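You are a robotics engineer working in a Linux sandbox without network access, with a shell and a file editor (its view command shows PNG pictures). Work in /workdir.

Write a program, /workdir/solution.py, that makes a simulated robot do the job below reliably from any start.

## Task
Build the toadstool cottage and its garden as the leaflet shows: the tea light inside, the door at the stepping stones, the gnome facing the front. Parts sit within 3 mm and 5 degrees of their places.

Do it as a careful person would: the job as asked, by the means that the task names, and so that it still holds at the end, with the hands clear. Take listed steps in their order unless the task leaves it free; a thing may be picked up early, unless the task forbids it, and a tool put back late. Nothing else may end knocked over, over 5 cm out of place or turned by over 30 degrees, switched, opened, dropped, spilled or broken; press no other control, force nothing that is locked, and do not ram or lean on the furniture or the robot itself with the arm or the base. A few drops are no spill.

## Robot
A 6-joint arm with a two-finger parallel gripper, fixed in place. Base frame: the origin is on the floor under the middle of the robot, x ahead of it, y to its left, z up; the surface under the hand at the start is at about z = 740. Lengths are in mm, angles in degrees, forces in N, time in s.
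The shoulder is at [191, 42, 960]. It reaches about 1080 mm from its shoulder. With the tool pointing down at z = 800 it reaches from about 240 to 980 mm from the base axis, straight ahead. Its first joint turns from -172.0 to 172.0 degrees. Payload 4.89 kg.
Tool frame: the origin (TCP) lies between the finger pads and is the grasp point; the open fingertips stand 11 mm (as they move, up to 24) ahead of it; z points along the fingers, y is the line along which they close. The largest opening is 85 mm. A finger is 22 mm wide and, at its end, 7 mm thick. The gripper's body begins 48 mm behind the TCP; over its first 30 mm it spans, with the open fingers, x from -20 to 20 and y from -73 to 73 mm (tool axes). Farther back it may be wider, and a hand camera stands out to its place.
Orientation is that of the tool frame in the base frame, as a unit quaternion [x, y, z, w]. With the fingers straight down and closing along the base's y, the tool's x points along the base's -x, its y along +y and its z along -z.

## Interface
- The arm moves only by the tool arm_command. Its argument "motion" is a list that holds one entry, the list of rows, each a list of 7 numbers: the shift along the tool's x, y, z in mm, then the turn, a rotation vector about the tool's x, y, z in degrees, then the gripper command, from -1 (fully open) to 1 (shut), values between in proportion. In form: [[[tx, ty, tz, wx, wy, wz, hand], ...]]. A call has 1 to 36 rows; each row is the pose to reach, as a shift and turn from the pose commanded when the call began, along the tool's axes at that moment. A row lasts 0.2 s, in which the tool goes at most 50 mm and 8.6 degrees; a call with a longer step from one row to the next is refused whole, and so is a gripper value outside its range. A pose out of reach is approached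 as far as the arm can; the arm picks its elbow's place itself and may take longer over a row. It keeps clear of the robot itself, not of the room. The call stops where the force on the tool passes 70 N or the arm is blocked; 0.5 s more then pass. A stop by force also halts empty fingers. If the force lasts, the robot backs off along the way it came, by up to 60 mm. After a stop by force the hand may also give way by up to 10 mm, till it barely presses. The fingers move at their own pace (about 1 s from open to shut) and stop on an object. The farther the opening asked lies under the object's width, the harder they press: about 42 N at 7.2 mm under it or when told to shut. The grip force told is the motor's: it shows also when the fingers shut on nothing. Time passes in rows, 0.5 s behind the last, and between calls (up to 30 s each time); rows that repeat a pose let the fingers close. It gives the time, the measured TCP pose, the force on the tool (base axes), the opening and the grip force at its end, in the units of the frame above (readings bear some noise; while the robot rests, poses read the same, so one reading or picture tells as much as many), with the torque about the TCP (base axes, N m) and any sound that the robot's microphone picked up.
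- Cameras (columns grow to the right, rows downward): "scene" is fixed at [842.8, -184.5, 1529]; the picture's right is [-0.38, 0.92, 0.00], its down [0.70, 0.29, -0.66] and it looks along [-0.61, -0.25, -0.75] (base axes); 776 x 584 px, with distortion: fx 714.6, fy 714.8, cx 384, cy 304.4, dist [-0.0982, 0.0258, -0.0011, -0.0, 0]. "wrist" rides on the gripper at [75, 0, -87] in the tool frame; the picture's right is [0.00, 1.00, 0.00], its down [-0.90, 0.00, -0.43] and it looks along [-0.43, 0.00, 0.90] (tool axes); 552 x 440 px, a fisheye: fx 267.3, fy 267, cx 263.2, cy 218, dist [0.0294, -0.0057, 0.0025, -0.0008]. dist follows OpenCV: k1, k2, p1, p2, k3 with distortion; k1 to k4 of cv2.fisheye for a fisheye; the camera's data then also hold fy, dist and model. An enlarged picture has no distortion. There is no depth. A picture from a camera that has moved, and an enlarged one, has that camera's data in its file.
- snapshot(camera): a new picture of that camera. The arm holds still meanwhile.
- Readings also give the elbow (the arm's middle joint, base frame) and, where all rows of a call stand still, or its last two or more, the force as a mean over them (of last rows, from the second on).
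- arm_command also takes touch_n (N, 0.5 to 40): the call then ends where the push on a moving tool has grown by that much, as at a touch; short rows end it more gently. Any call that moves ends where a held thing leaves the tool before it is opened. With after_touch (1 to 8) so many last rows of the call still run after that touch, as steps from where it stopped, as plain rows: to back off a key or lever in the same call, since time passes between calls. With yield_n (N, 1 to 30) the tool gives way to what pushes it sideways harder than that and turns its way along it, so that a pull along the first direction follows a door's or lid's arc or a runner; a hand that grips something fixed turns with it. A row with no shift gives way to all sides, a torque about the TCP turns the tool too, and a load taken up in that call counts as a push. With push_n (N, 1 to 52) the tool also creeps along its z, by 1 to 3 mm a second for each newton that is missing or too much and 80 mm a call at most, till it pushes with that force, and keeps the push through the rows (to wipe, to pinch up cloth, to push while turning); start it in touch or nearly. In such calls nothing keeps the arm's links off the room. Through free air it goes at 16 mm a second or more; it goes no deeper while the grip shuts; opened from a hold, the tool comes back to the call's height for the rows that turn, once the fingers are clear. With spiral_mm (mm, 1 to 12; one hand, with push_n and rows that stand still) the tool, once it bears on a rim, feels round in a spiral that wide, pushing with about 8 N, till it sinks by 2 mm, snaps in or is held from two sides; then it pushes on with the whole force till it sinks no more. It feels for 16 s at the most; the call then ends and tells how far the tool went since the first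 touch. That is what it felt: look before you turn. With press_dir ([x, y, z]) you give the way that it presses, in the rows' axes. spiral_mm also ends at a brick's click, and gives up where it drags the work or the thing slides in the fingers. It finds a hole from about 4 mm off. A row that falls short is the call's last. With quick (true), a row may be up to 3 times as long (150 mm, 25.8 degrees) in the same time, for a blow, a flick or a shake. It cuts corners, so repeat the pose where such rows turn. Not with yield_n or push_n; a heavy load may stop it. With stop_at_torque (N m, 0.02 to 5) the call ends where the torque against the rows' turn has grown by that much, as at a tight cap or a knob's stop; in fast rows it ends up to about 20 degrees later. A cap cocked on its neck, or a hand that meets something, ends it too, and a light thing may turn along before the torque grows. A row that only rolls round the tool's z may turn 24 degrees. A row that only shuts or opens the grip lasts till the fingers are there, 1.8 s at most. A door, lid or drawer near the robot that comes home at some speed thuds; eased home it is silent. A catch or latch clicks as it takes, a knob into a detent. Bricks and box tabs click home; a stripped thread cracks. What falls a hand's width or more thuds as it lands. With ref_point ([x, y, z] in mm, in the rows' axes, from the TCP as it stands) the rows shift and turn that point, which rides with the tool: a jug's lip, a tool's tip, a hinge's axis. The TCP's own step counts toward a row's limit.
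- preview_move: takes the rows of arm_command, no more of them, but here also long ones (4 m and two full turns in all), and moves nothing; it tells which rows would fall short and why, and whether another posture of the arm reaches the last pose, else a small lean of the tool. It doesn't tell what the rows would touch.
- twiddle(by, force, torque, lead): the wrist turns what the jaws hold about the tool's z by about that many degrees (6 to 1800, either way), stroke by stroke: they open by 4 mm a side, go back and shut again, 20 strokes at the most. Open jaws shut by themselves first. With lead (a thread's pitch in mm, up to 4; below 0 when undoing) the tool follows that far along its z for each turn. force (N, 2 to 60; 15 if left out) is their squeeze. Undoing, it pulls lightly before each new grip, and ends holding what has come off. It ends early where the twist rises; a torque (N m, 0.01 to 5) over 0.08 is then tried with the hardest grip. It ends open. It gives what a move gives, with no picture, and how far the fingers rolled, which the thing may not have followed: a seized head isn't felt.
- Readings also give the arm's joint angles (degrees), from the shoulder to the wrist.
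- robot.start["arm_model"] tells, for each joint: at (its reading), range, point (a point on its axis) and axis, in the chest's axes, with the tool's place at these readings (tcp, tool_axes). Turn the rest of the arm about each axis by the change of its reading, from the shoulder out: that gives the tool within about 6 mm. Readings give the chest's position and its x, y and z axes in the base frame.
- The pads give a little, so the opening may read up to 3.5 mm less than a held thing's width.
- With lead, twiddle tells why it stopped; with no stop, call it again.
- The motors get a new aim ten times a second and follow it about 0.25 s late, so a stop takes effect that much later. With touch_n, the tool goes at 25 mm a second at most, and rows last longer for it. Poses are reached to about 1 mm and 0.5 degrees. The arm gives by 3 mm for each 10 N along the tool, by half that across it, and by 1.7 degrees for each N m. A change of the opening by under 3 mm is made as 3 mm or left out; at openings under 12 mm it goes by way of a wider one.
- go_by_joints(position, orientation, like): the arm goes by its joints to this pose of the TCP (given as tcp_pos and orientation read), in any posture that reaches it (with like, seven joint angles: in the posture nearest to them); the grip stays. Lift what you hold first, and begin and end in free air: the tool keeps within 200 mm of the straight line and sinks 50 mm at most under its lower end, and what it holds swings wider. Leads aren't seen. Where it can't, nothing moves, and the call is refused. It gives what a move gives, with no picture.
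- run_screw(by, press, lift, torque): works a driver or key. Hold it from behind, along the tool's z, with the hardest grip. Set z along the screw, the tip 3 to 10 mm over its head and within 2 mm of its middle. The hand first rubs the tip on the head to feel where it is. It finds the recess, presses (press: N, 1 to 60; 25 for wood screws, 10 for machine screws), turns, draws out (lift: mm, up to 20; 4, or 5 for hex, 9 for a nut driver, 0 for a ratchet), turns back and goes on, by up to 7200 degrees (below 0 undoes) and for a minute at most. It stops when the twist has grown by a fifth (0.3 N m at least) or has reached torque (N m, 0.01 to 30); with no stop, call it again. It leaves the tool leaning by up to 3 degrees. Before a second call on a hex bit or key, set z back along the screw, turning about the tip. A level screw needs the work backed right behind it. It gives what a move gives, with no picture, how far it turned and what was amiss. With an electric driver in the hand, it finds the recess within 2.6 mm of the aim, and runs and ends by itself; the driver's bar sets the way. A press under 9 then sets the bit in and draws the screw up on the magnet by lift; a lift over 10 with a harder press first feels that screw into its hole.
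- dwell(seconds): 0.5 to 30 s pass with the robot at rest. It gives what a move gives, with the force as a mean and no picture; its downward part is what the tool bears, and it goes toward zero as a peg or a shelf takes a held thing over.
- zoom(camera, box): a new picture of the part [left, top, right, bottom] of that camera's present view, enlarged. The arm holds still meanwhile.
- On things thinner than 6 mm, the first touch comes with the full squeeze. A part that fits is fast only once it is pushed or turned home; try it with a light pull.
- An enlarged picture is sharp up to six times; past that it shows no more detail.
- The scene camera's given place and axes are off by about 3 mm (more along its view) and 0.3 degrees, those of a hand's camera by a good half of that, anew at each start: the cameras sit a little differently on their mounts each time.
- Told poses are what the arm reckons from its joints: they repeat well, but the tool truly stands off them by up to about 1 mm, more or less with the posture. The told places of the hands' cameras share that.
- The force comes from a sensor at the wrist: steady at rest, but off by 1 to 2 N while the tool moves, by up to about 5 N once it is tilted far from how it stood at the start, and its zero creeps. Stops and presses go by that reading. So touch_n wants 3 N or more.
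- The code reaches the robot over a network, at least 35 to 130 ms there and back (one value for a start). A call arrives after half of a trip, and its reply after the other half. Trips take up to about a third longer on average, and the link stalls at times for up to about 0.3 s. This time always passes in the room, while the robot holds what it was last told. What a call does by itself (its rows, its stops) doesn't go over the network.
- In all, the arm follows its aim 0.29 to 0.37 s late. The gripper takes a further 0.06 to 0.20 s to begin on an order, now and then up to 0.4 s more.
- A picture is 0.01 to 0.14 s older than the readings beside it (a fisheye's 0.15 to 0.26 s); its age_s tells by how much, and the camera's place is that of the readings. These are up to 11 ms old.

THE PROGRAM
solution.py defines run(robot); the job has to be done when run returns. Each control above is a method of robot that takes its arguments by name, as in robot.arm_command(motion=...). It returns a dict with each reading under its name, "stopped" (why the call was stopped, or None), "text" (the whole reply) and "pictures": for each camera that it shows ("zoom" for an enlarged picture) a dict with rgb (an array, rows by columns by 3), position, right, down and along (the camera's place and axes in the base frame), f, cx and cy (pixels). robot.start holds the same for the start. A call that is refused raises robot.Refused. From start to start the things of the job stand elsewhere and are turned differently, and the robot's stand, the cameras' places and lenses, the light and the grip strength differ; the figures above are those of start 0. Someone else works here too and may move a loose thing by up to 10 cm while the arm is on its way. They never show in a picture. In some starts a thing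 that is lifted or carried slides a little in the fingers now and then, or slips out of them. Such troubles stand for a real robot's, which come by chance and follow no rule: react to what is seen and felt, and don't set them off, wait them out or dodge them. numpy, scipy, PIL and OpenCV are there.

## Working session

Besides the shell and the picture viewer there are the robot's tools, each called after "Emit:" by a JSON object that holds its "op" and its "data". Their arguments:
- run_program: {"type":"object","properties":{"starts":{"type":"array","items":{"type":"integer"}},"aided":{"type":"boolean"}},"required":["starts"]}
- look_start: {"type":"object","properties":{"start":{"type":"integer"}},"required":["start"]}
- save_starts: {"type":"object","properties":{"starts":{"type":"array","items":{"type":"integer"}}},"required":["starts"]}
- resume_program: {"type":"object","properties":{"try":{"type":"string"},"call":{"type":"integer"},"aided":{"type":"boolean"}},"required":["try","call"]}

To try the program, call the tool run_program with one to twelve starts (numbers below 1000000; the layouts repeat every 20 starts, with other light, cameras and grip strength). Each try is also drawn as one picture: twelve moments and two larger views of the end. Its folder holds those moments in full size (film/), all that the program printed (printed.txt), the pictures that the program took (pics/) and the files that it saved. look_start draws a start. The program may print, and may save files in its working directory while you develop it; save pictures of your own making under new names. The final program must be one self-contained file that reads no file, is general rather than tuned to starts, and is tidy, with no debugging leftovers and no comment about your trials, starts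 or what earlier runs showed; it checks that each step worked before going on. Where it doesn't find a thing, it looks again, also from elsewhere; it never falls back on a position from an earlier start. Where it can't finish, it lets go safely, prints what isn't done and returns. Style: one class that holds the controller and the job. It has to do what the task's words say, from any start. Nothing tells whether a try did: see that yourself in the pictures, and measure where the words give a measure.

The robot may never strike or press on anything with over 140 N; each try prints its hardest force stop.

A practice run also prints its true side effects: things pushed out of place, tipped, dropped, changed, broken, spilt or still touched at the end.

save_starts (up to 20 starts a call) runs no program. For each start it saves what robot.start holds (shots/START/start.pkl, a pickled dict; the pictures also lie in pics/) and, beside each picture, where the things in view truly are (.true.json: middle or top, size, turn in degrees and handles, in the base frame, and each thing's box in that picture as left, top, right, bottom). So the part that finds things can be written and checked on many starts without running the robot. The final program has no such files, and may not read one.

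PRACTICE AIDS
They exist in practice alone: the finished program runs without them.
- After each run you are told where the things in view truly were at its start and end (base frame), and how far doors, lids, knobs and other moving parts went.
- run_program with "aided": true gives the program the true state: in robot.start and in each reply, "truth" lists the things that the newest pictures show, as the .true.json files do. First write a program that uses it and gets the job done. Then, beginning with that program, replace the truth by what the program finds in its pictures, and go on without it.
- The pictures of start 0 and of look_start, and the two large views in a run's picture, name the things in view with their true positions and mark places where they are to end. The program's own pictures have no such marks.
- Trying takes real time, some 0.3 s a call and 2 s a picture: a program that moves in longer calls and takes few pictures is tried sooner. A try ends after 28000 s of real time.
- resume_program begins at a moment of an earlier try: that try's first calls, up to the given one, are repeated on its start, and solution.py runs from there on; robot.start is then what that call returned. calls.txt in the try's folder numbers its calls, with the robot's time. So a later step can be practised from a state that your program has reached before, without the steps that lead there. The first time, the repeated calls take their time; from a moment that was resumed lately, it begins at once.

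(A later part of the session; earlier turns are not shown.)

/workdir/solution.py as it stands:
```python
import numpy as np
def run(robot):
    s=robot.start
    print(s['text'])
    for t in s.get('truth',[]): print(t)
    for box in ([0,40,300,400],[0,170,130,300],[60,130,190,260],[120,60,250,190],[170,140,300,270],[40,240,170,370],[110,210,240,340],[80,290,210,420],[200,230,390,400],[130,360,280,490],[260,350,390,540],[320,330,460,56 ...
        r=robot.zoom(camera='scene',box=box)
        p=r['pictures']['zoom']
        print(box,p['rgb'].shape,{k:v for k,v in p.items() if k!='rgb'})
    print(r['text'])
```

View /workdir/runs/003_start0/film.png

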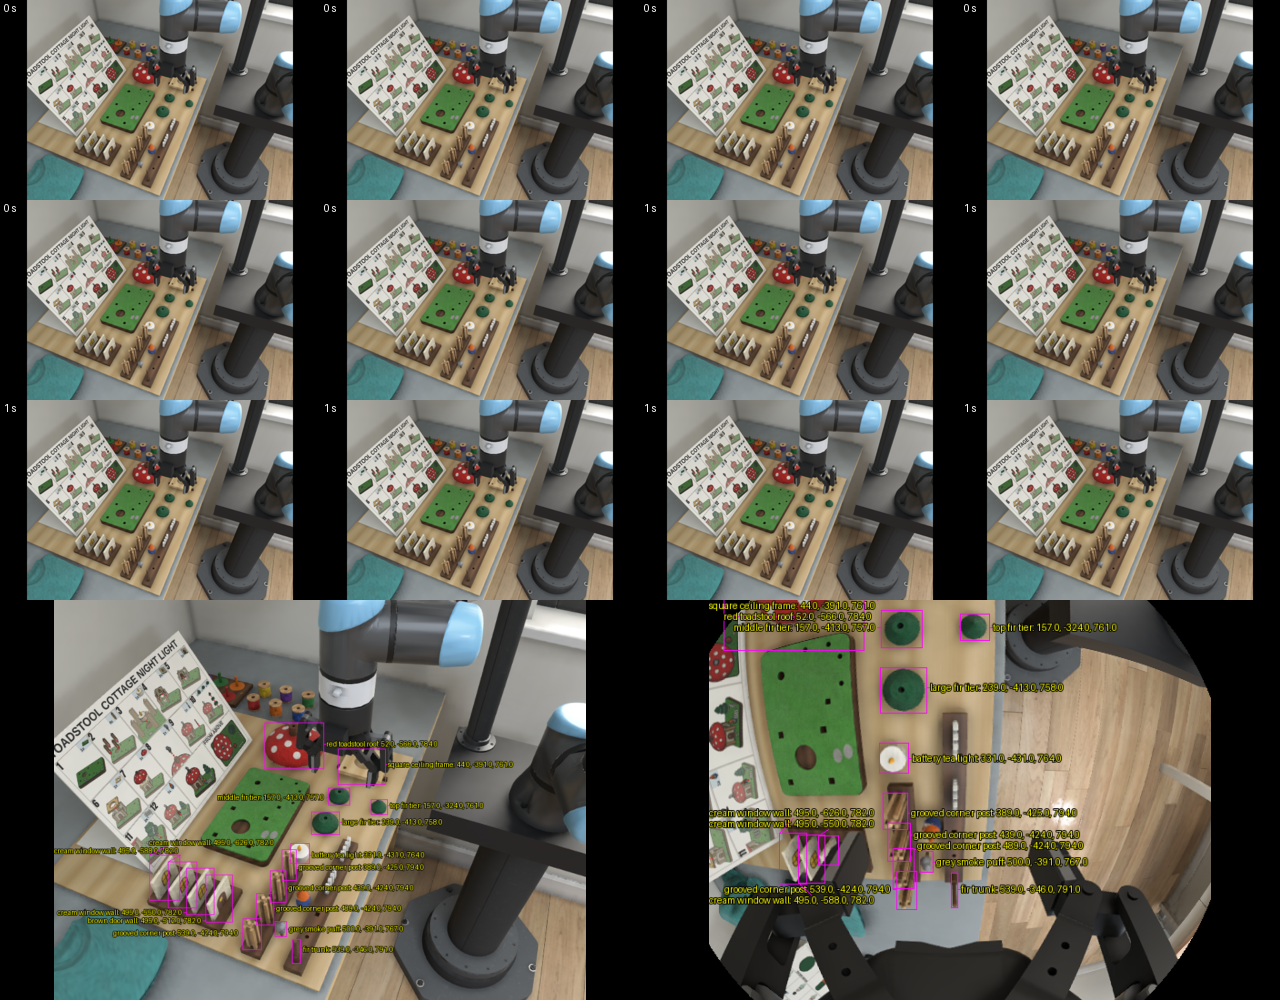

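View /workdir/pics/mw.png

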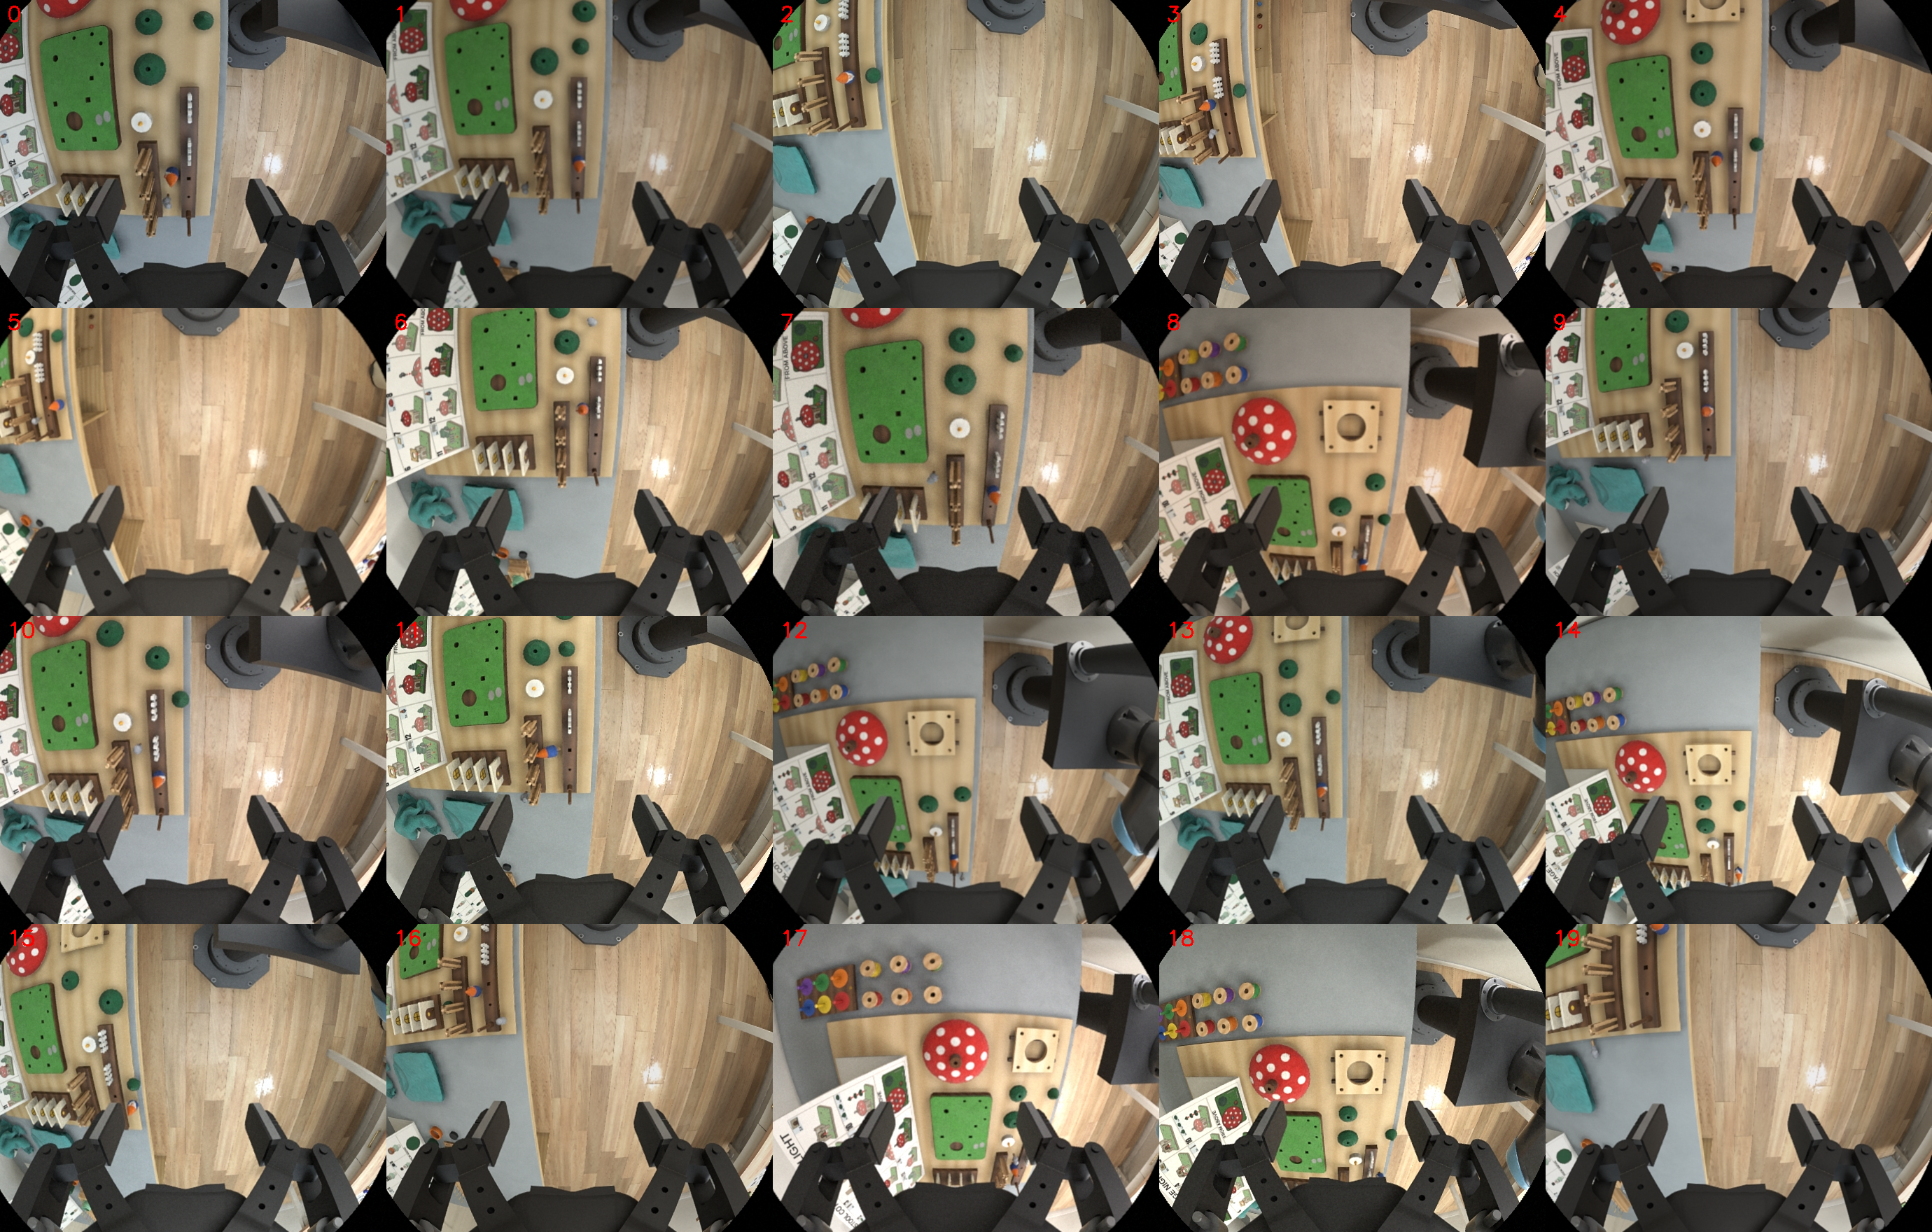

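```bash
cd /workdir; python3 -c "
import cv2,numpy as np
L=[cv2.imread(f'runs/003_start0/pics/{i:03d}_zoom.png') for i in range(1,13)]
cv2.imwrite('pics/z1.png',np.vstack([np.hstack([L[2],L[3]]),np.hstack([L[1],L[4]])]))
cv2.imwrite('pics/z2.png',np.vstack([np.hstack([L[5],L[6]]),np.hstack([L[7],L[8]])]))
cv2.imwrite('pics/z3.png',np.vstack([np.hstack([L[9],L[10]]),np.hstack([L[11],L[0]])]))
"
python3 - <<'E'
import json,collections
for s in range(20):
    T={}
    for c in ('scene','wrist'):
        for t in json.load(open(f'/workdir/shots/{s}/pics/000_{c}.true.json'))['things']:
            T[(t['name'],tuple(t['centre']))]=t
    D=collections.defaultdict(list)
    for t in T.values(): D[t['name']].append(t)
    print(s,end=' ')
    for n,l in sorted(D.items()):
        t=max(l,key=lambda t:t['centre'][0]+t['centre'][1])
        print(n.split()[0][:4]+n.split()[-1][:4],len(l),[int(v) for v in t['centre']],int(t['yaw']),end='; ')
    print()
E
```

```text
0 battligh 1 [331, -431, 764] 171; browwall 1 [495, -512, 782] -180; creawall 3 [495, -550, 782] -180; firtrun 1 [539, -346, 791] -180; greypuff 1 [500, -391, 767] -116; groopost 4 [539, -424, 794] -180; largtier 1 [239, -413, 758] -180; middtier 1 [157, -413, 757] -180; redroof 1 [52, -566, 784] -180; squafram 1 [44, -391, 761] -180; toptier 1 [157, -324, 761] 8; 
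1 battligh 1 [364, -517, 764] -180; browwall 1 [545, -612, 782] -180; creawall 3 [545, -650, 782] -180; firtrun 1 [589, -446, 791] -180; greypuff 1 [567, -570, 767] -132; groopost 4 [589, -524, 794] -180; largtier 1 [289, -513, 758] -180; middtier 1 [189, -437, 757] -142; redroof 1 [121, -644, 784] -1; squafram 1 [94, -491, 761] -180; toptier 1 [261, -444, 761] 23; 
2 battligh 1 [314, -567, 764] -180; browwall 1 [495, -662, 782] -180; creawall 3 [495, -700, 782] -180; firtrun 1 [539, -496, 791] -180; greypuff 1 [560, -613, 767] -35; groopost 4 [539, -574, 794] -180; largtier 1 [239, -563, 758] -180; middtier 1 [167, -477, 757] 114; redroof 1 [52, -716, 784] -180; squafram 1 [44, -541, 761] -180; toptier 1 [451, -448, 761] 74; 
3 battligh 1 [264, -617, 764] -180; browwall 1 [445, -712, 782] -180; creawall 3 [445, -750, 782] -180; firtrun 1 [489, -546, 791] -180; greypuff 1 [439, -590, 767] -173; groopost 4 [489, -624, 794] -180; largtier 1 [189, -613, 758] -180; middtier 1 [84, -518, 757] 89; redroof 1 [2, -766, 784] -180; squafram 1 [-6, -591, 761] -180; toptier 1 [347, -505, 761] 93; 
4 battligh 1 [364, -517, 764] -180; browwall 1 [545, -612, 782] -180; creawall 3 [545, -650, 782] -180; firtrun 1 [589, -446, 791] -180; greypuff 1 [576, -577, 767] 137; groopost 4 [589, -524, 794] -180; largtier 1 [289, -513, 758] -180; middtier 1 [207, -513, 757] -180; redroof 1 [102, -666, 784] -180; squafram 1 [94, -491, 761] -180; toptier 1 [404, -398, 761] -136; 
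5 battligh 1 [382, -489, 764] 15; browwall 1 [545, -612, 782] -180; creawall 3 [545, -650, 782] -180; firtrun 1 [589, -446, 791] -180; greypuff 1 [551, -488, 767] -51; groopost 4 [589, -524, 794] -180; largtier 1 [289, -513, 758] -180; middtier 1 [207, -513, 757] -180; redroof 1 [102, -666, 784] -180; squafram 1 [94, -491, 761] -180; toptier 1 [346, -401, 761] 164; 
6 battligh 1 [364, -467, 764] -180; browwall 1 [545, -562, 782] -180; creawall 3 [545, -600, 782] -180; firtrun 1 [589, -396, 791] -180; greypuff 1 [249, -413, 767] 87; groopost 4 [589, -474, 794] -180; largtier 1 [289, -463, 758] -180; middtier 1 [211, -479, 757] 117; redroof 1 [102, -616, 784] -180; squafram 1 [94, -441, 761] -180; toptier 1 [182, -347, 761] -39; 
7 battligh 1 [364, -517, 764] -180; browwall 1 [545, -612, 782] -180; creawall 3 [545, -650, 782] -180; firtrun 1 [589, -446, 791] -180; greypuff 1 [462, -570, 767] 114; groopost 4 [589, -524, 794] -180; largtier 1 [278, -516, 758] -82; middtier 1 [207, -513, 757] -180; redroof 1 [102, -666, 784] -180; squafram 1 [94, -491, 761] -180; toptier 1 [226, -423, 761] 104; 
8 battligh 1 [364, -517, 764] -180; browwall 1 [545, -612, 782] -180; creawall 3 [545, -650, 782] -180; firtrun 1 [589, -446, 791] -180; greypuff 1 [447, -474, 767] 146; groopost 4 [589, -524, 794] -180; largtier 1 [289, -513, 758] -180; middtier 1 [221, -435, 757] -101; redroof 1 [102, -666, 784] -180; squafram 1 [94, -491, 761] -180; toptier 1 [333, -402, 761] 75; 
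9 battligh 1 [362, -493, 764] 157; browwall 1 [545, -612, 782] -180; creawall 3 [545, -650, 782] -180; firtrun 1 [589, -446, 791] -180; greypuff 1 [615, -610, 767] 100; groopost 4 [589, -524, 794] -180; largtier 1 [289, -513, 758] -180; middtier 1 [207, -513, 757] -180; redroof 1 [102, -666, 784] -180; squafram 1 [94, -491, 761] -180; toptier 1 [218, -419, 761] -94; 
10 battligh 1 [281, -464, 764] -19; browwall 1 [445, -562, 782] -180; creawall 3 [445, -600, 782] -180; firtrun 1 [489, -396, 791] -180; greypuff 1 [332, -434, 767] -5; groopost 4 [489, -474, 794] -180; largtier 1 [102, -484, 758] -98; middtier 1 [161, -392, 757] 132; redroof 1 [13, -598, 784] -180; squafram 1 [-6, -441, 761] -180; toptier 1 [241, -350, 761] 73; 
11 battligh 1 [314, -567, 764] -180; browwall 1 [495, -662, 782] -180; creawall 3 [495, -700, 782] -180; firtrun 1 [539, -496, 791] -180; greypuff 1 [565, -607, 767] -79; groopost 4 [539, -574, 794] -180; largtier 1 [239, -563, 758] -180; middtier 1 [147, -507, 757] -175; redroof 1 [52, -716, 784] -180; squafram 1 [44, -541, 761] -180; toptier 1 [234, -503, 761] -5; 
12 battligh 1 [383, -498, 764] -83; browwall 1 [545, -612, 782] -180; creawall 3 [545, -650, 782] -180; firtrun 1 [589, -446, 791] -180; greypuff 1 [632, -416, 760] -38; groopost 4 [589, -524, 794] -180; largtier 1 [289, -513, 758] -180; middtier 1 [257, -422, 757] 12; redroof 1 [102, -666, 784] -180; squafram 1 [94, -491, 761] -180; toptier 1 [468, -624, 761] 89; 
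13 battligh 1 [320, -533, 764] -168; browwall 1 [495, -612, 782] -180; creawall 3 [495, -650, 782] -180; firtrun 1 [539, -446, 791] -180; greypuff 1 [543, -561, 767] 23; groopost 4 [539, -524, 794] -180; largtier 1 [239, -513, 758] -180; middtier 1 [157, -513, 757] -180; redroof 1 [52, -666, 784] -180; squafram 1 [44, -491, 761] -180; toptier 1 [226, -414, 761] 33; 
14 battligh 1 [359, -545, 764] 77; browwall 1 [545, -662, 782] -180; creawall 3 [545, -700, 782] -180; firtrun 1 [589, -496, 791] -180; greypuff 1 [591, -461, 767] 50; groopost 4 [589, -574, 794] -180; largtier 1 [289, -563, 758] -180; middtier 1 [207, -563, 757] -180; redroof 1 [102, -716, 784] -180; squafram 1 [94, -541, 761] -180; toptier 1 [216, -469, 761] -134; 
15 battligh 1 [363, -491, 764] -67; browwall 1 [545, -612, 782] -180; creawall 3 [545, -650, 782] -180; firtrun 1 [589, -446, 791] -180; greypuff 1 [564, -559, 767] 76; groopost 4 [589, -524, 794] -180; largtier 1 [273, -430, 758] -31; middtier 1 [212, -528, 757] -81; redroof 1 [103, -657, 784] 94; squafram 1 [94, -491, 761] -180; toptier 1 [469, -397, 761] -52; 
16 battligh 1 [364, -417, 764] -180; browwall 1 [545, -512, 782] -180; creawall 3 [545, -550, 782] -180; firtrun 1 [589, -346, 791] -180; greypuff 1 [582, -317, 767] 101; groopost 4 [589, -424, 794] -180; largtier 1 [289, -413, 758] -180; middtier 1 [241, -311, 757] 46; redroof 1 [102, -566, 784] -180; squafram 1 [94, -391, 761] -180; toptier 1 [538, -469, 761] -11; 
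17 battligh 1 [364, -467, 764] -180; browwall 1 [545, -562, 782] -180; creawall 3 [545, -600, 782] -180; firtrun 1 [589, -396, 791] -180; greypuff 1 [434, -434, 767] -141; groopost 4 [589, -474, 794] -180; largtier 1 [289, -463, 758] -180; middtier 1 [207, -463, 757] -180; redroof 1 [102, -616, 784] -180; squafram 1 [94, -441, 761] -180; toptier 1 [210, -364, 761] 87; 
18 battligh 1 [372, -440, 764] 97; browwall 1 [545, -562, 782] -180; creawall 3 [545, -600, 782] -180; firtrun 1 [589, -396, 791] -180; greypuff 1 [571, -355, 767] -55; groopost 4 [589, -474, 794] -180; largtier 1 [289, -463, 758] -180; middtier 1 [207, -463, 757] -180; redroof 1 [102, -616, 784] -180; squafram 1 [94, -441, 761] -180; toptier 1 [278, -348, 761] -7; 
19 battligh 1 [332, -452, 764] 126; browwall 1 [495, -562, 782] -180; creawall 3 [495, -600, 782] -180; firtrun 1 [539, -396, 791] -180; greypuff 1 [593, -552, 748] 94; groopost 4 [539, -474, 794] -180; largtier 1 [245, -477, 758] 86; middtier 1 [158, -451, 757] 101; redroof 1 [52, -616, 784] -180; squafram 1 [44, -441, 761] -180; toptier 1 [297, -347, 761] 70; 
```

View /workdir/pics/z1.png

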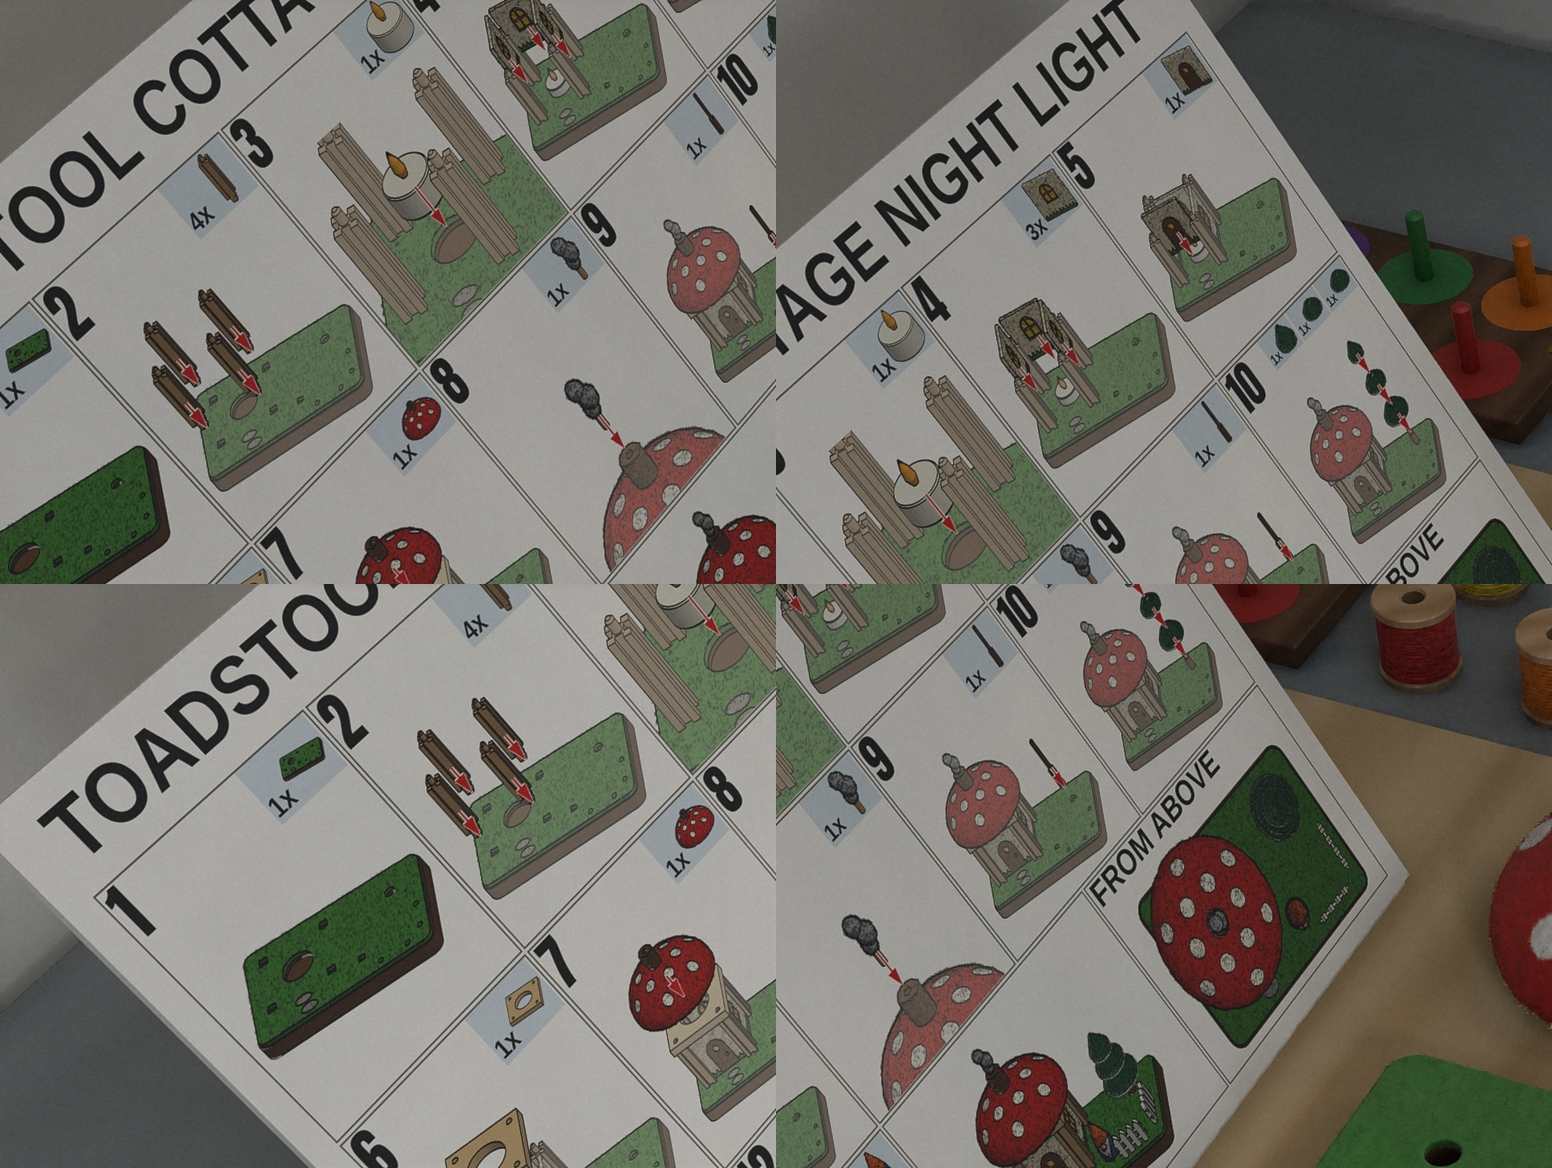

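View /workdir/pics/z2.png

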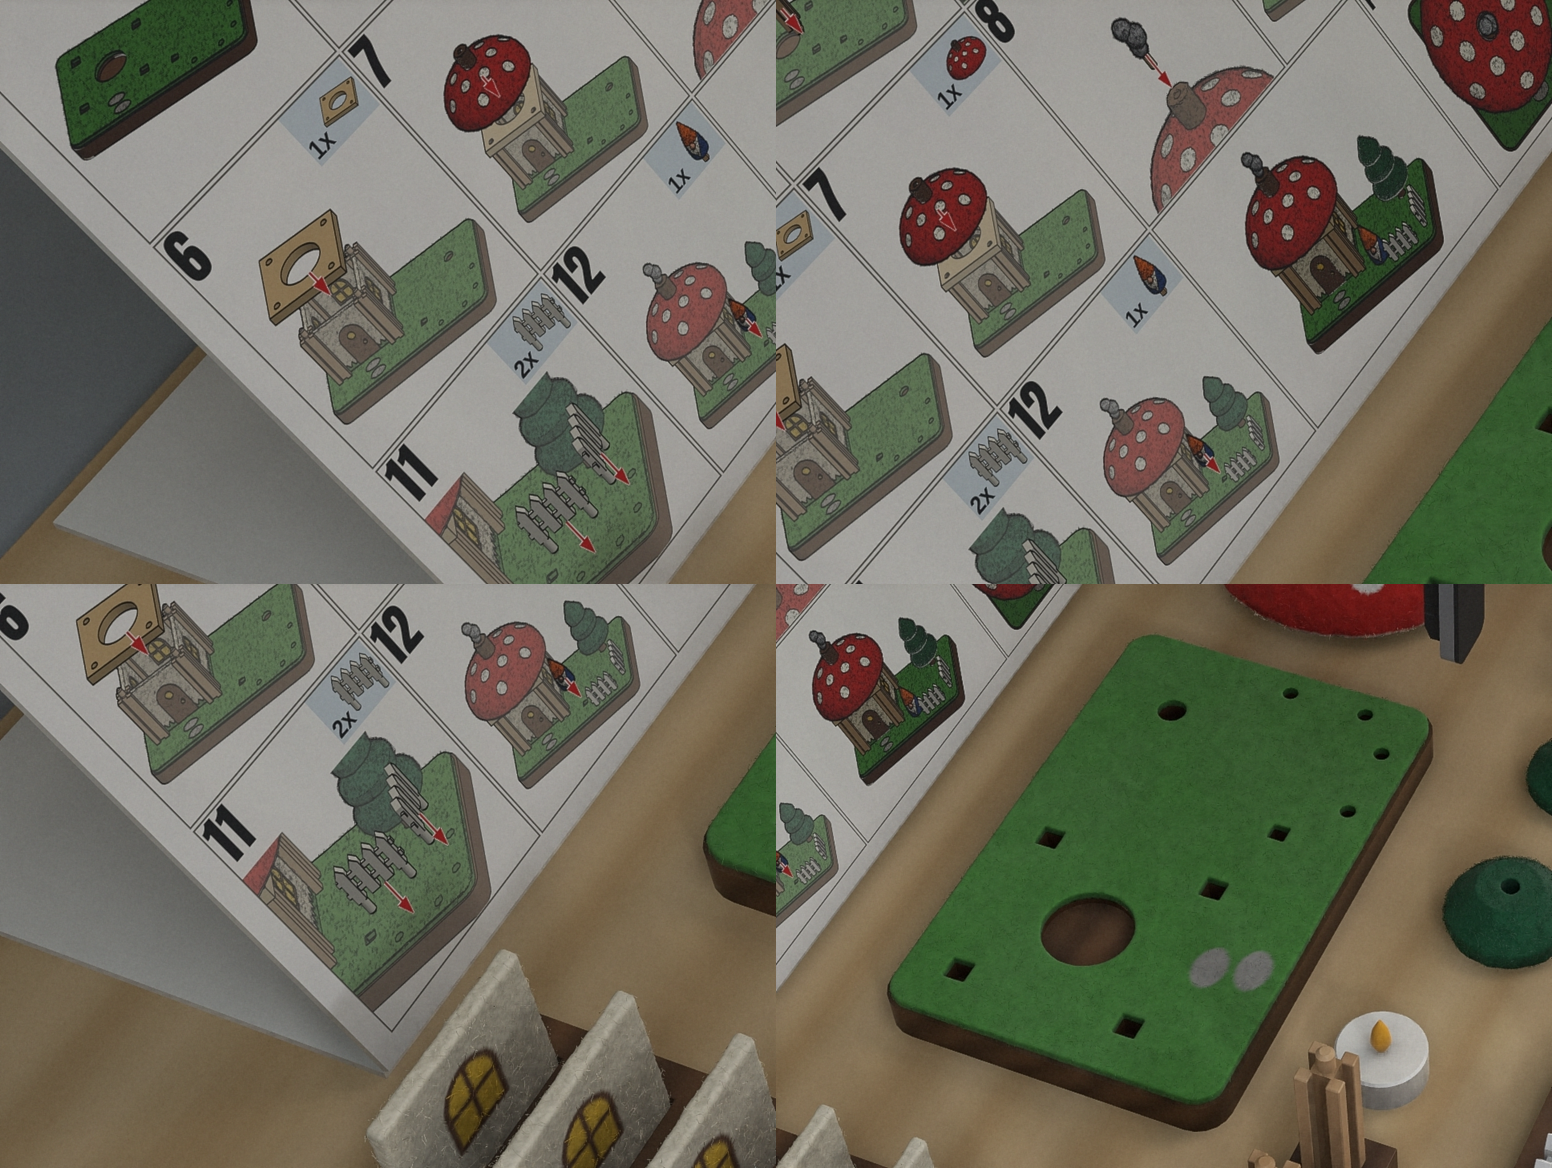

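View /workdir/pics/z3.png

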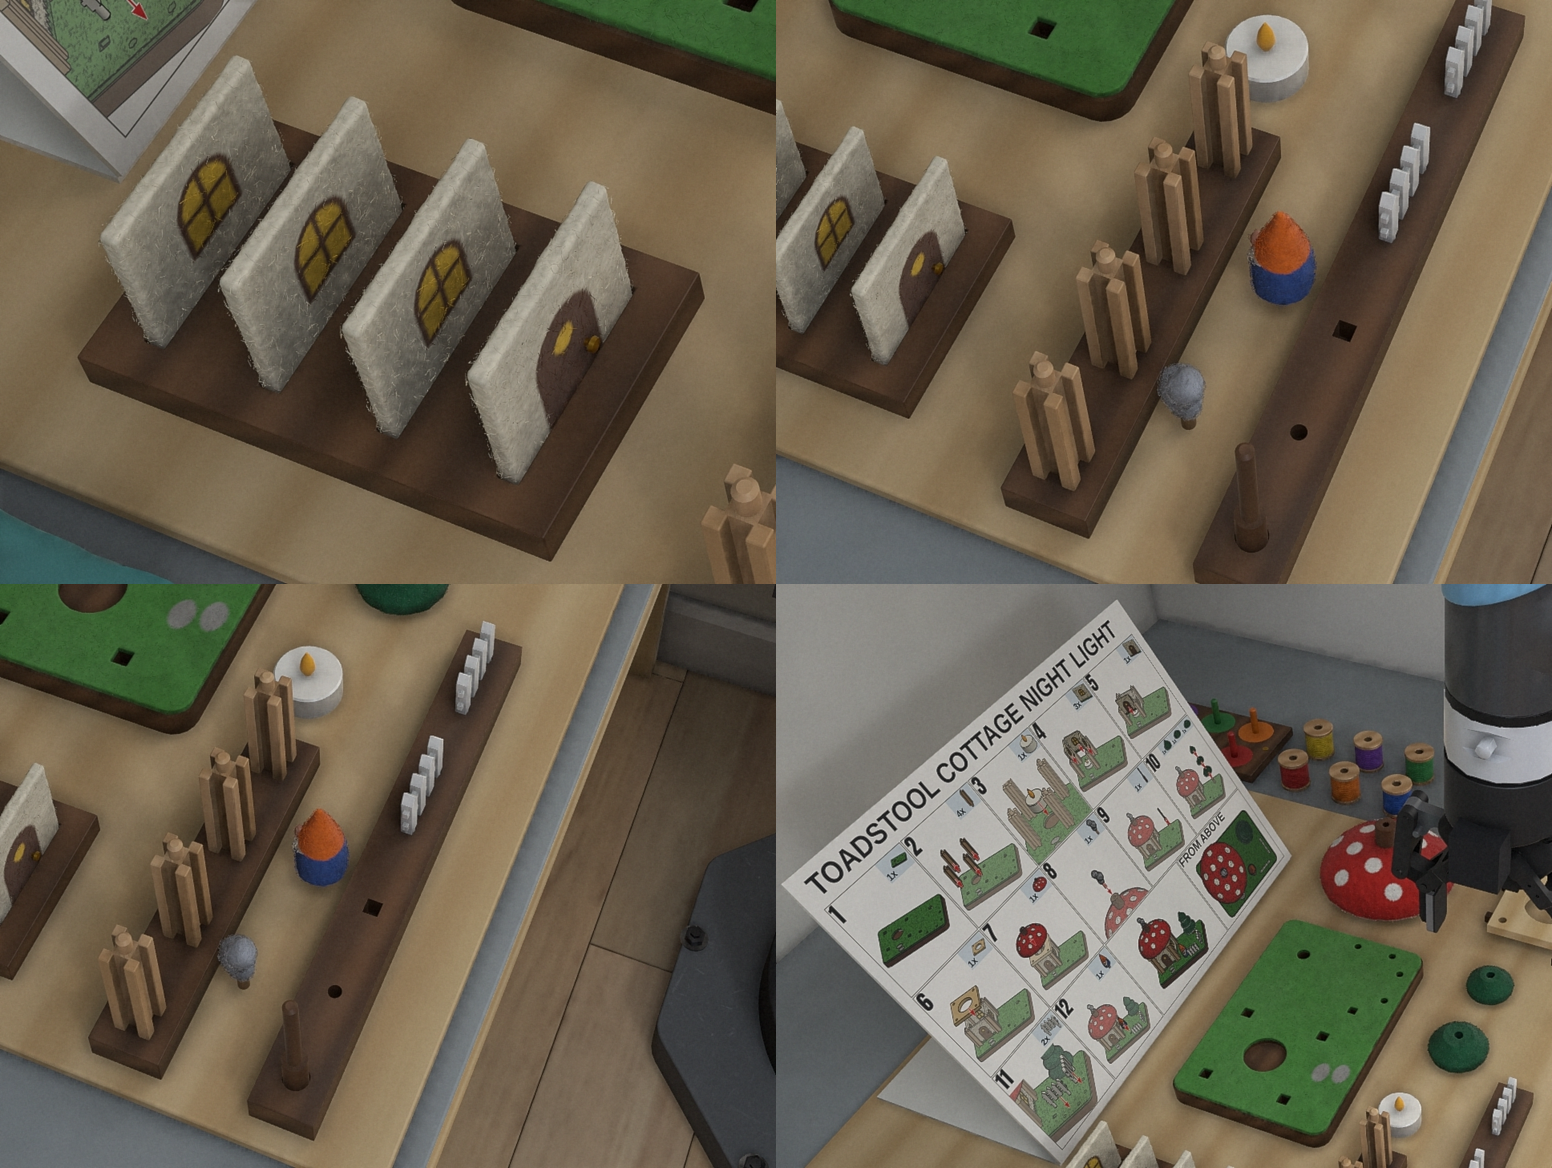

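```bash
cd /workdir
cat > geo.py <<'E'
import numpy as np, cv2, json, pickle
def load(path):
    p=json.load(open(path+'.json')); p['rgb']=cv2.imread(path+'.png')[...,::-1].copy(); return p
def proj(p,P):
    P=np.asarray(P,float); sh=P.shape[:-1]; P=P.reshape(-1,3)
    R=np.array([p['right'],p['down'],p['along']]); c=(P-np.array(p['position']))@R.T
    z=np.maximum(c[:,2],1e-6); x=c[:,0]/z; y=c[:,1]/z
    m=p.get('model')
    if m=='fisheye':
        k=p['dist']; r=np.hypot(c[:,0],c[:,1])+1e-9; t=np.arctan2(r,c[:,2]); td=t*(1+k[0]*t**2+k[1]*t**4+k[2]*t**6+k[3]*t**8)
        x=c[:,0]/r*td; y=c[:,1]/r*td
    elif m=='radial':
        k1,k2,p1,p2,k3=p['dist']; r2=x*x+y*y; g=1+k1*r2+k2*r2**2+k3*r2**3
        x,y=x*g+2*p1*x*y+p2*(r2+2*x*x), y*g+p1*(r2+2*y*y)+2*p2*x*y
    return np.stack([p['cx']+p['f']*x,p['cy']+p.get('fy',p['f'])*y],-1).reshape(sh+(2,))
def ortho(p,x0,x1,y0,y1,z,s):
    X,Y=np.meshgrid(np.arange(x0,x1,1/s),np.arange(y1,y0,-1/s))
    uv=proj(p,np.stack([X,Y,np.full_like(X,z)],-1)).astype(np.float32)
    return cv2.remap(p['rgb'],uv[...,0],uv[...,1],cv2.INTER_CUBIC)
def start(s): return pickle.load(open(f'/workdir/shots/{s}/start.pkl','rb'))
def truth(s):
    T={}
    for c in ('scene','wrist'):
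        for t in json.load(open(f'/workdir/shots/{s}/pics/000_{c}.true.json'))['things']:
            T[(t['name'],tuple(t['centre']))]=t
    return list(T.values())
E
python3 - <<'E'
from geo import *
ims=[]
for s in range(20):
    d=start(s); p=d['pictures']['scene']
    t=[t for t in truth(s) if t['name']=='fir trunk'][0]['centre']
    c=proj(p,[t[0]-110,t[1]-60,770]).astype(int)
    dist=np.linalg.norm(np.array(p['position'])-[t[0]-110,t[1]-60,770]); h=int(200*p['f']/dist)
    im=cv2.getRectSubPix(p['rgb'],(2*h,2*h),(float(c[0]),float(c[1])))
    im=cv2.resize(im[...,::-1],(380,380),interpolation=cv2.INTER_CUBIC); cv2.putText(im,str(s),(10,30),0,1,(0,0,255),2); ims.append(im)
    print(s,[ (t['tilt'],t['size'],t['foot_top_z']) for t in truth(s) if 'puff' in t['name']], [(t['name'],t['tilt'],t['foot_top_z']) for t in truth(s) if t['tilt'] or (t['foot_top_z'][0]!=747 and ('tier' in t['name'] or 'tea' in t['name']))])
cv2.imwrite('pics/a.png',np.vstack([np.hstack(ims[k:k+5]) for k in range(0,20,5)]))
E
```

```text
0 [(0, [17.0, 17.0, 41.0], [747.0, 788.0])] []
1 [(0, [17.0, 17.0, 41.0], [747.0, 788.0])] []
2 [(0, [17.0, 17.0, 41.0], [747.0, 788.0])] []
3 [(0, [17.0, 17.0, 41.0], [747.0, 788.0])] []
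4 [(0, [17.0, 17.0, 41.0], [747.0, 788.0])] []
5 [(0, [17.0, 17.0, 41.0], [747.0, 788.0])] []
6 [(0, [17.0, 17.0, 41.0], [747.0, 788.0])] []
7 [(0, [17.0, 17.0, 41.0], [747.0, 788.0])] []
8 [(0, [17.0, 17.0, 41.0], [747.0, 788.0])] []
9 [(0, [17.0, 17.0, 41.0], [747.0, 788.0])] []
10 [(0, [17.0, 17.0, 41.0], [747.0, 788.0])] []
11 [(0, [17.0, 17.0, 41.0], [747.0, 788.0])] []
12 [(0, [17.0, 17.0, 41.0], [740.0, 781.0])] []
13 [(0, [17.0, 17.0, 41.0], [747.0, 788.0])] []
14 [(0, [17.0, 17.0, 41.0], [747.0, 788.0])] []
15 [(0, [17.0, 17.0, 41.0], [747.0, 788.0])] []
16 [(0, [17.0, 17.0, 41.0], [747.0, 788.0])] []
17 [(0, [17.0, 17.0, 41.0], [747.0, 788.0])] []
18 [(0, [17.0, 17.0, 41.0], [747.0, 788.0])] []
19 [(90, [17.0, 17.0, 41.0], [738.0, 759.0])] [('grey smoke puff', 90, [738.0, 759.0])]
```

View /workdir/pics/a.png

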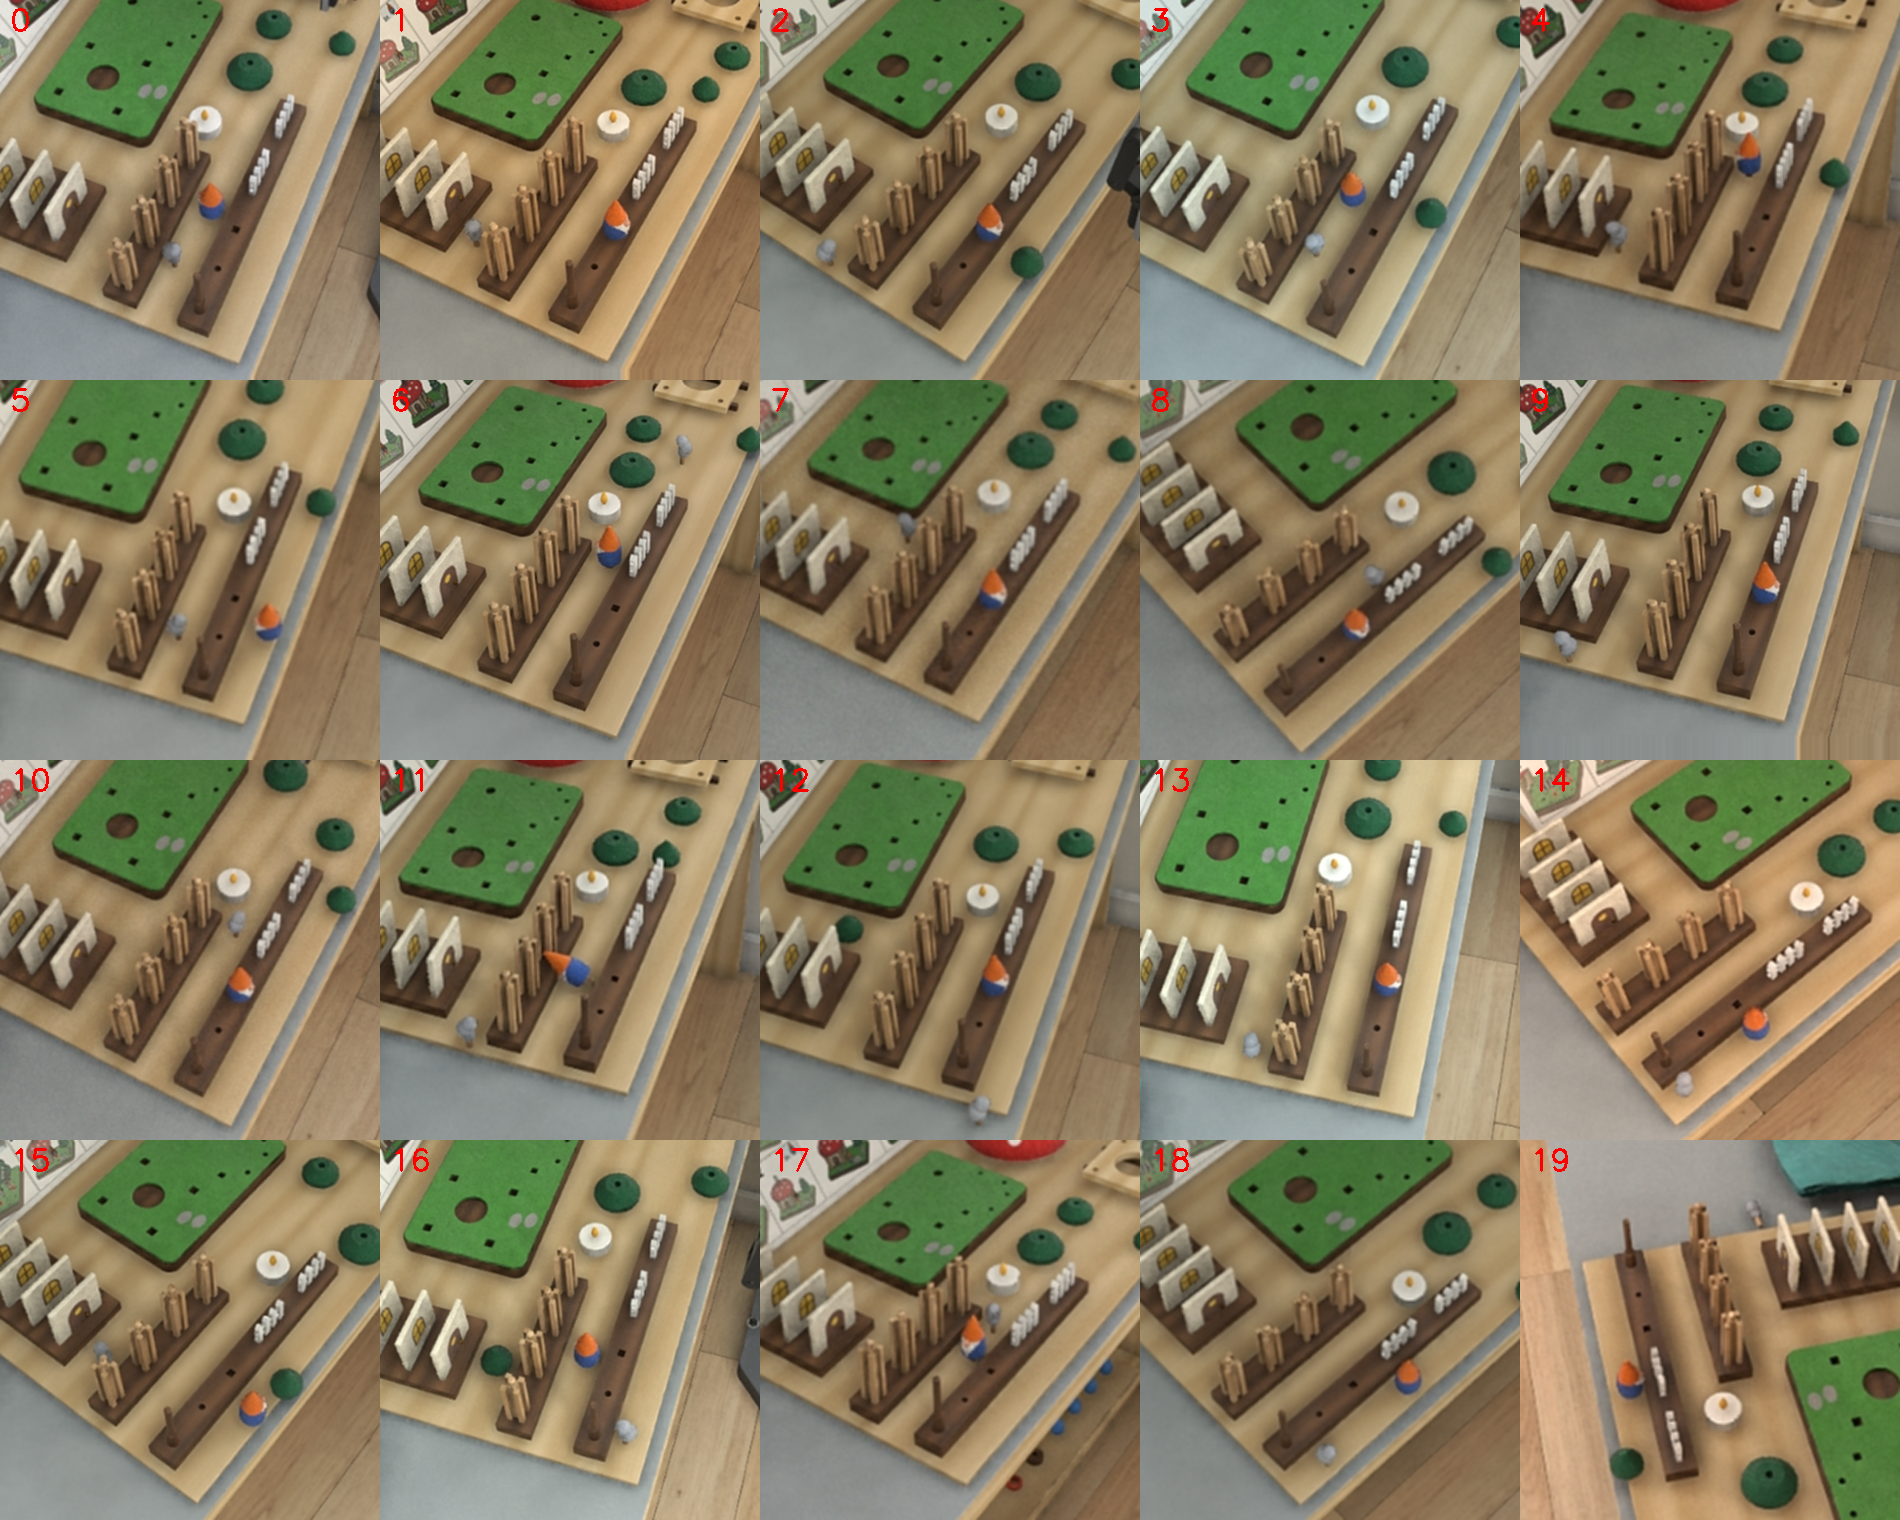

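```bash
cd /workdir; cat > lib0.py <<'E'
import numpy as np, cv2, time
from scipy.spatial.transform import Rotation as Rot
DOWN=np.array([[-1,0,0],[0,1,0],[0,0,-1.]])
def rz(a): return Rot.from_euler('z',a,degrees=True).as_matrix()
def down(yaw,pitch=0): return rz(yaw)@DOWN@Rot.from_euler('y',pitch,degrees=True).as_matrix()
def proj(p,P):
    P=np.asarray(P,float); sh=P.shape[:-1]; P=P.reshape(-1,3)
    R=np.array([p['right'],p['down'],p['along']]); c=(P-np.array(p['position']))@R.T
    z=np.maximum(c[:,2],1e-6); x=c[:,0]/z; y=c[:,1]/z
    m=p.get('model')
    if m=='fisheye':
        k=p['dist']; r=np.hypot(c[:,0],c[:,1])+1e-9; t=np.arctan2(r,c[:,2]); td=t*(1+k[0]*t**2+k[1]*t**4+k[2]*t**6+k[3]*t**8)
        x=c[:,0]/r*td; y=c[:,1]/r*td
    elif m=='radial':
        k1,k2,p1,p2,k3=p['dist']; r2=x*x+y*y; g=1+k1*r2+k2*r2**2+k3*r2**3
        x,y=x*g+2*p1*x*y+p2*(r2+2*x*x), y*g+p1*(r2+2*y*y)+2*p2*x*y
    return np.stack([p['cx']+p['f']*x,p['cy']+p.get('fy',p['f'])*y],-1).reshape(sh+(2,))
class A:
    def __init__(s,robot):
        s.r=robot; s.last=robot.start; s.p=np.array(s.last['tcp_pos']); s.R=Rot.from_quat(s.last['orientation']).as_matrix(); s.g=-1
        w=robot.start['pictures']['wrist']; s.w=w
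        s.cp=s.R.T@(w['position']-s.p); s.cR=np.array([w['right'],w['down'],w['along']])@s.R
    def go(s,p,R=None,g=None,v=45,hold=1,**kw):
        p=np.array(p,float); R=s.R if R is None else R; g=s.g if g is None else g
        d=s.R.T@(p-s.p); w=Rot.from_matrix(s.R.T@R).as_rotvec(degrees=True)
        n=int(max(1,np.ceil(np.linalg.norm(d)/v),np.ceil(np.linalg.norm(w)/8)))
        rows=[list(d*k/n)+list(w*k/n)+[g] for k in range(1,n+1)]; rows+=[rows[-1]]*hold
        r=s.r.arm_command(motion=[rows],**kw); s.last=r; s.p,s.R,s.g=p,R,g
        Rm=Rot.from_quat(r['orientation']).as_matrix()
        print('go',p.round(1),'err',(np.array(r['tcp_pos'])-p).round(2),Rot.from_matrix(Rm@R.T).as_rotvec(degrees=True).round(2),r['stopped'],r['time_s'],r['joint angles'],r['ft_force'],r['width'],list(r.get('pictures',{})))
        return r
    def zoom(s,P,rad):
        R=Rot.from_quat(s.last['orientation']).as_matrix(); ax=s.cR@R.T
        c=dict(s.w,position=np.array(s.last['tcp_pos'])+R@s.cp,right=ax[0],down=ax[1],along=ax[2])
        u=proj(c,P); h=rad*c['f']/np.linalg.norm(c['position']-P)
        box=[int(u[0]-h*1.25),int(u[1]-h),int(u[0]+h*1.25),int(u[1]+h)]
        r=s.r.zoom(camera='wrist',box=box); p=r['pictures']['zoom']
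        print('zoom',box,p['rgb'].shape,{k:v for k,v in p.items() if k!='rgb'}, r['text'][-200:], list(r))
        return p
E
cat lib0.py > solution.py; cat >> solution.py <<'E'
def run(robot):
    a=A(robot)
    r=a.go([330,-555,950],down(0)); print(r['text'])
    r=robot.snapshot(camera='wrist'); print(r['text'])
    a.zoom([280,-555,765],130)
    for yaw in (0,-90,-180):
        for P in ([350,-560,765],[220,-550,765]):
            R=down(yaw); a.go(np.array(P)+[0,0,110]-R[:,0]*40,R)
            a.zoom(P,70)
    a.go([330,-450,930],down(-90))
    for P,rad in (([539,-424,815],35),([500,-391,767],30),([440,-385,772],35),([380,-346,765],40),([539,-346,791],55)):
        R=down(-90); a.go([P[0],P[1]+30,880],R); a.zoom(P,rad)
    a.go([330,-450,930],down(0))
    for P,rad in (([239,-413,758],35),([157,-324,761],30),([44,-391,761],70),([52,-566,784],80)):
        R=down(0); a.go([P[0]-30,P[1],870],R); a.zoom(P,rad)
E
```

```text
(no output)
```

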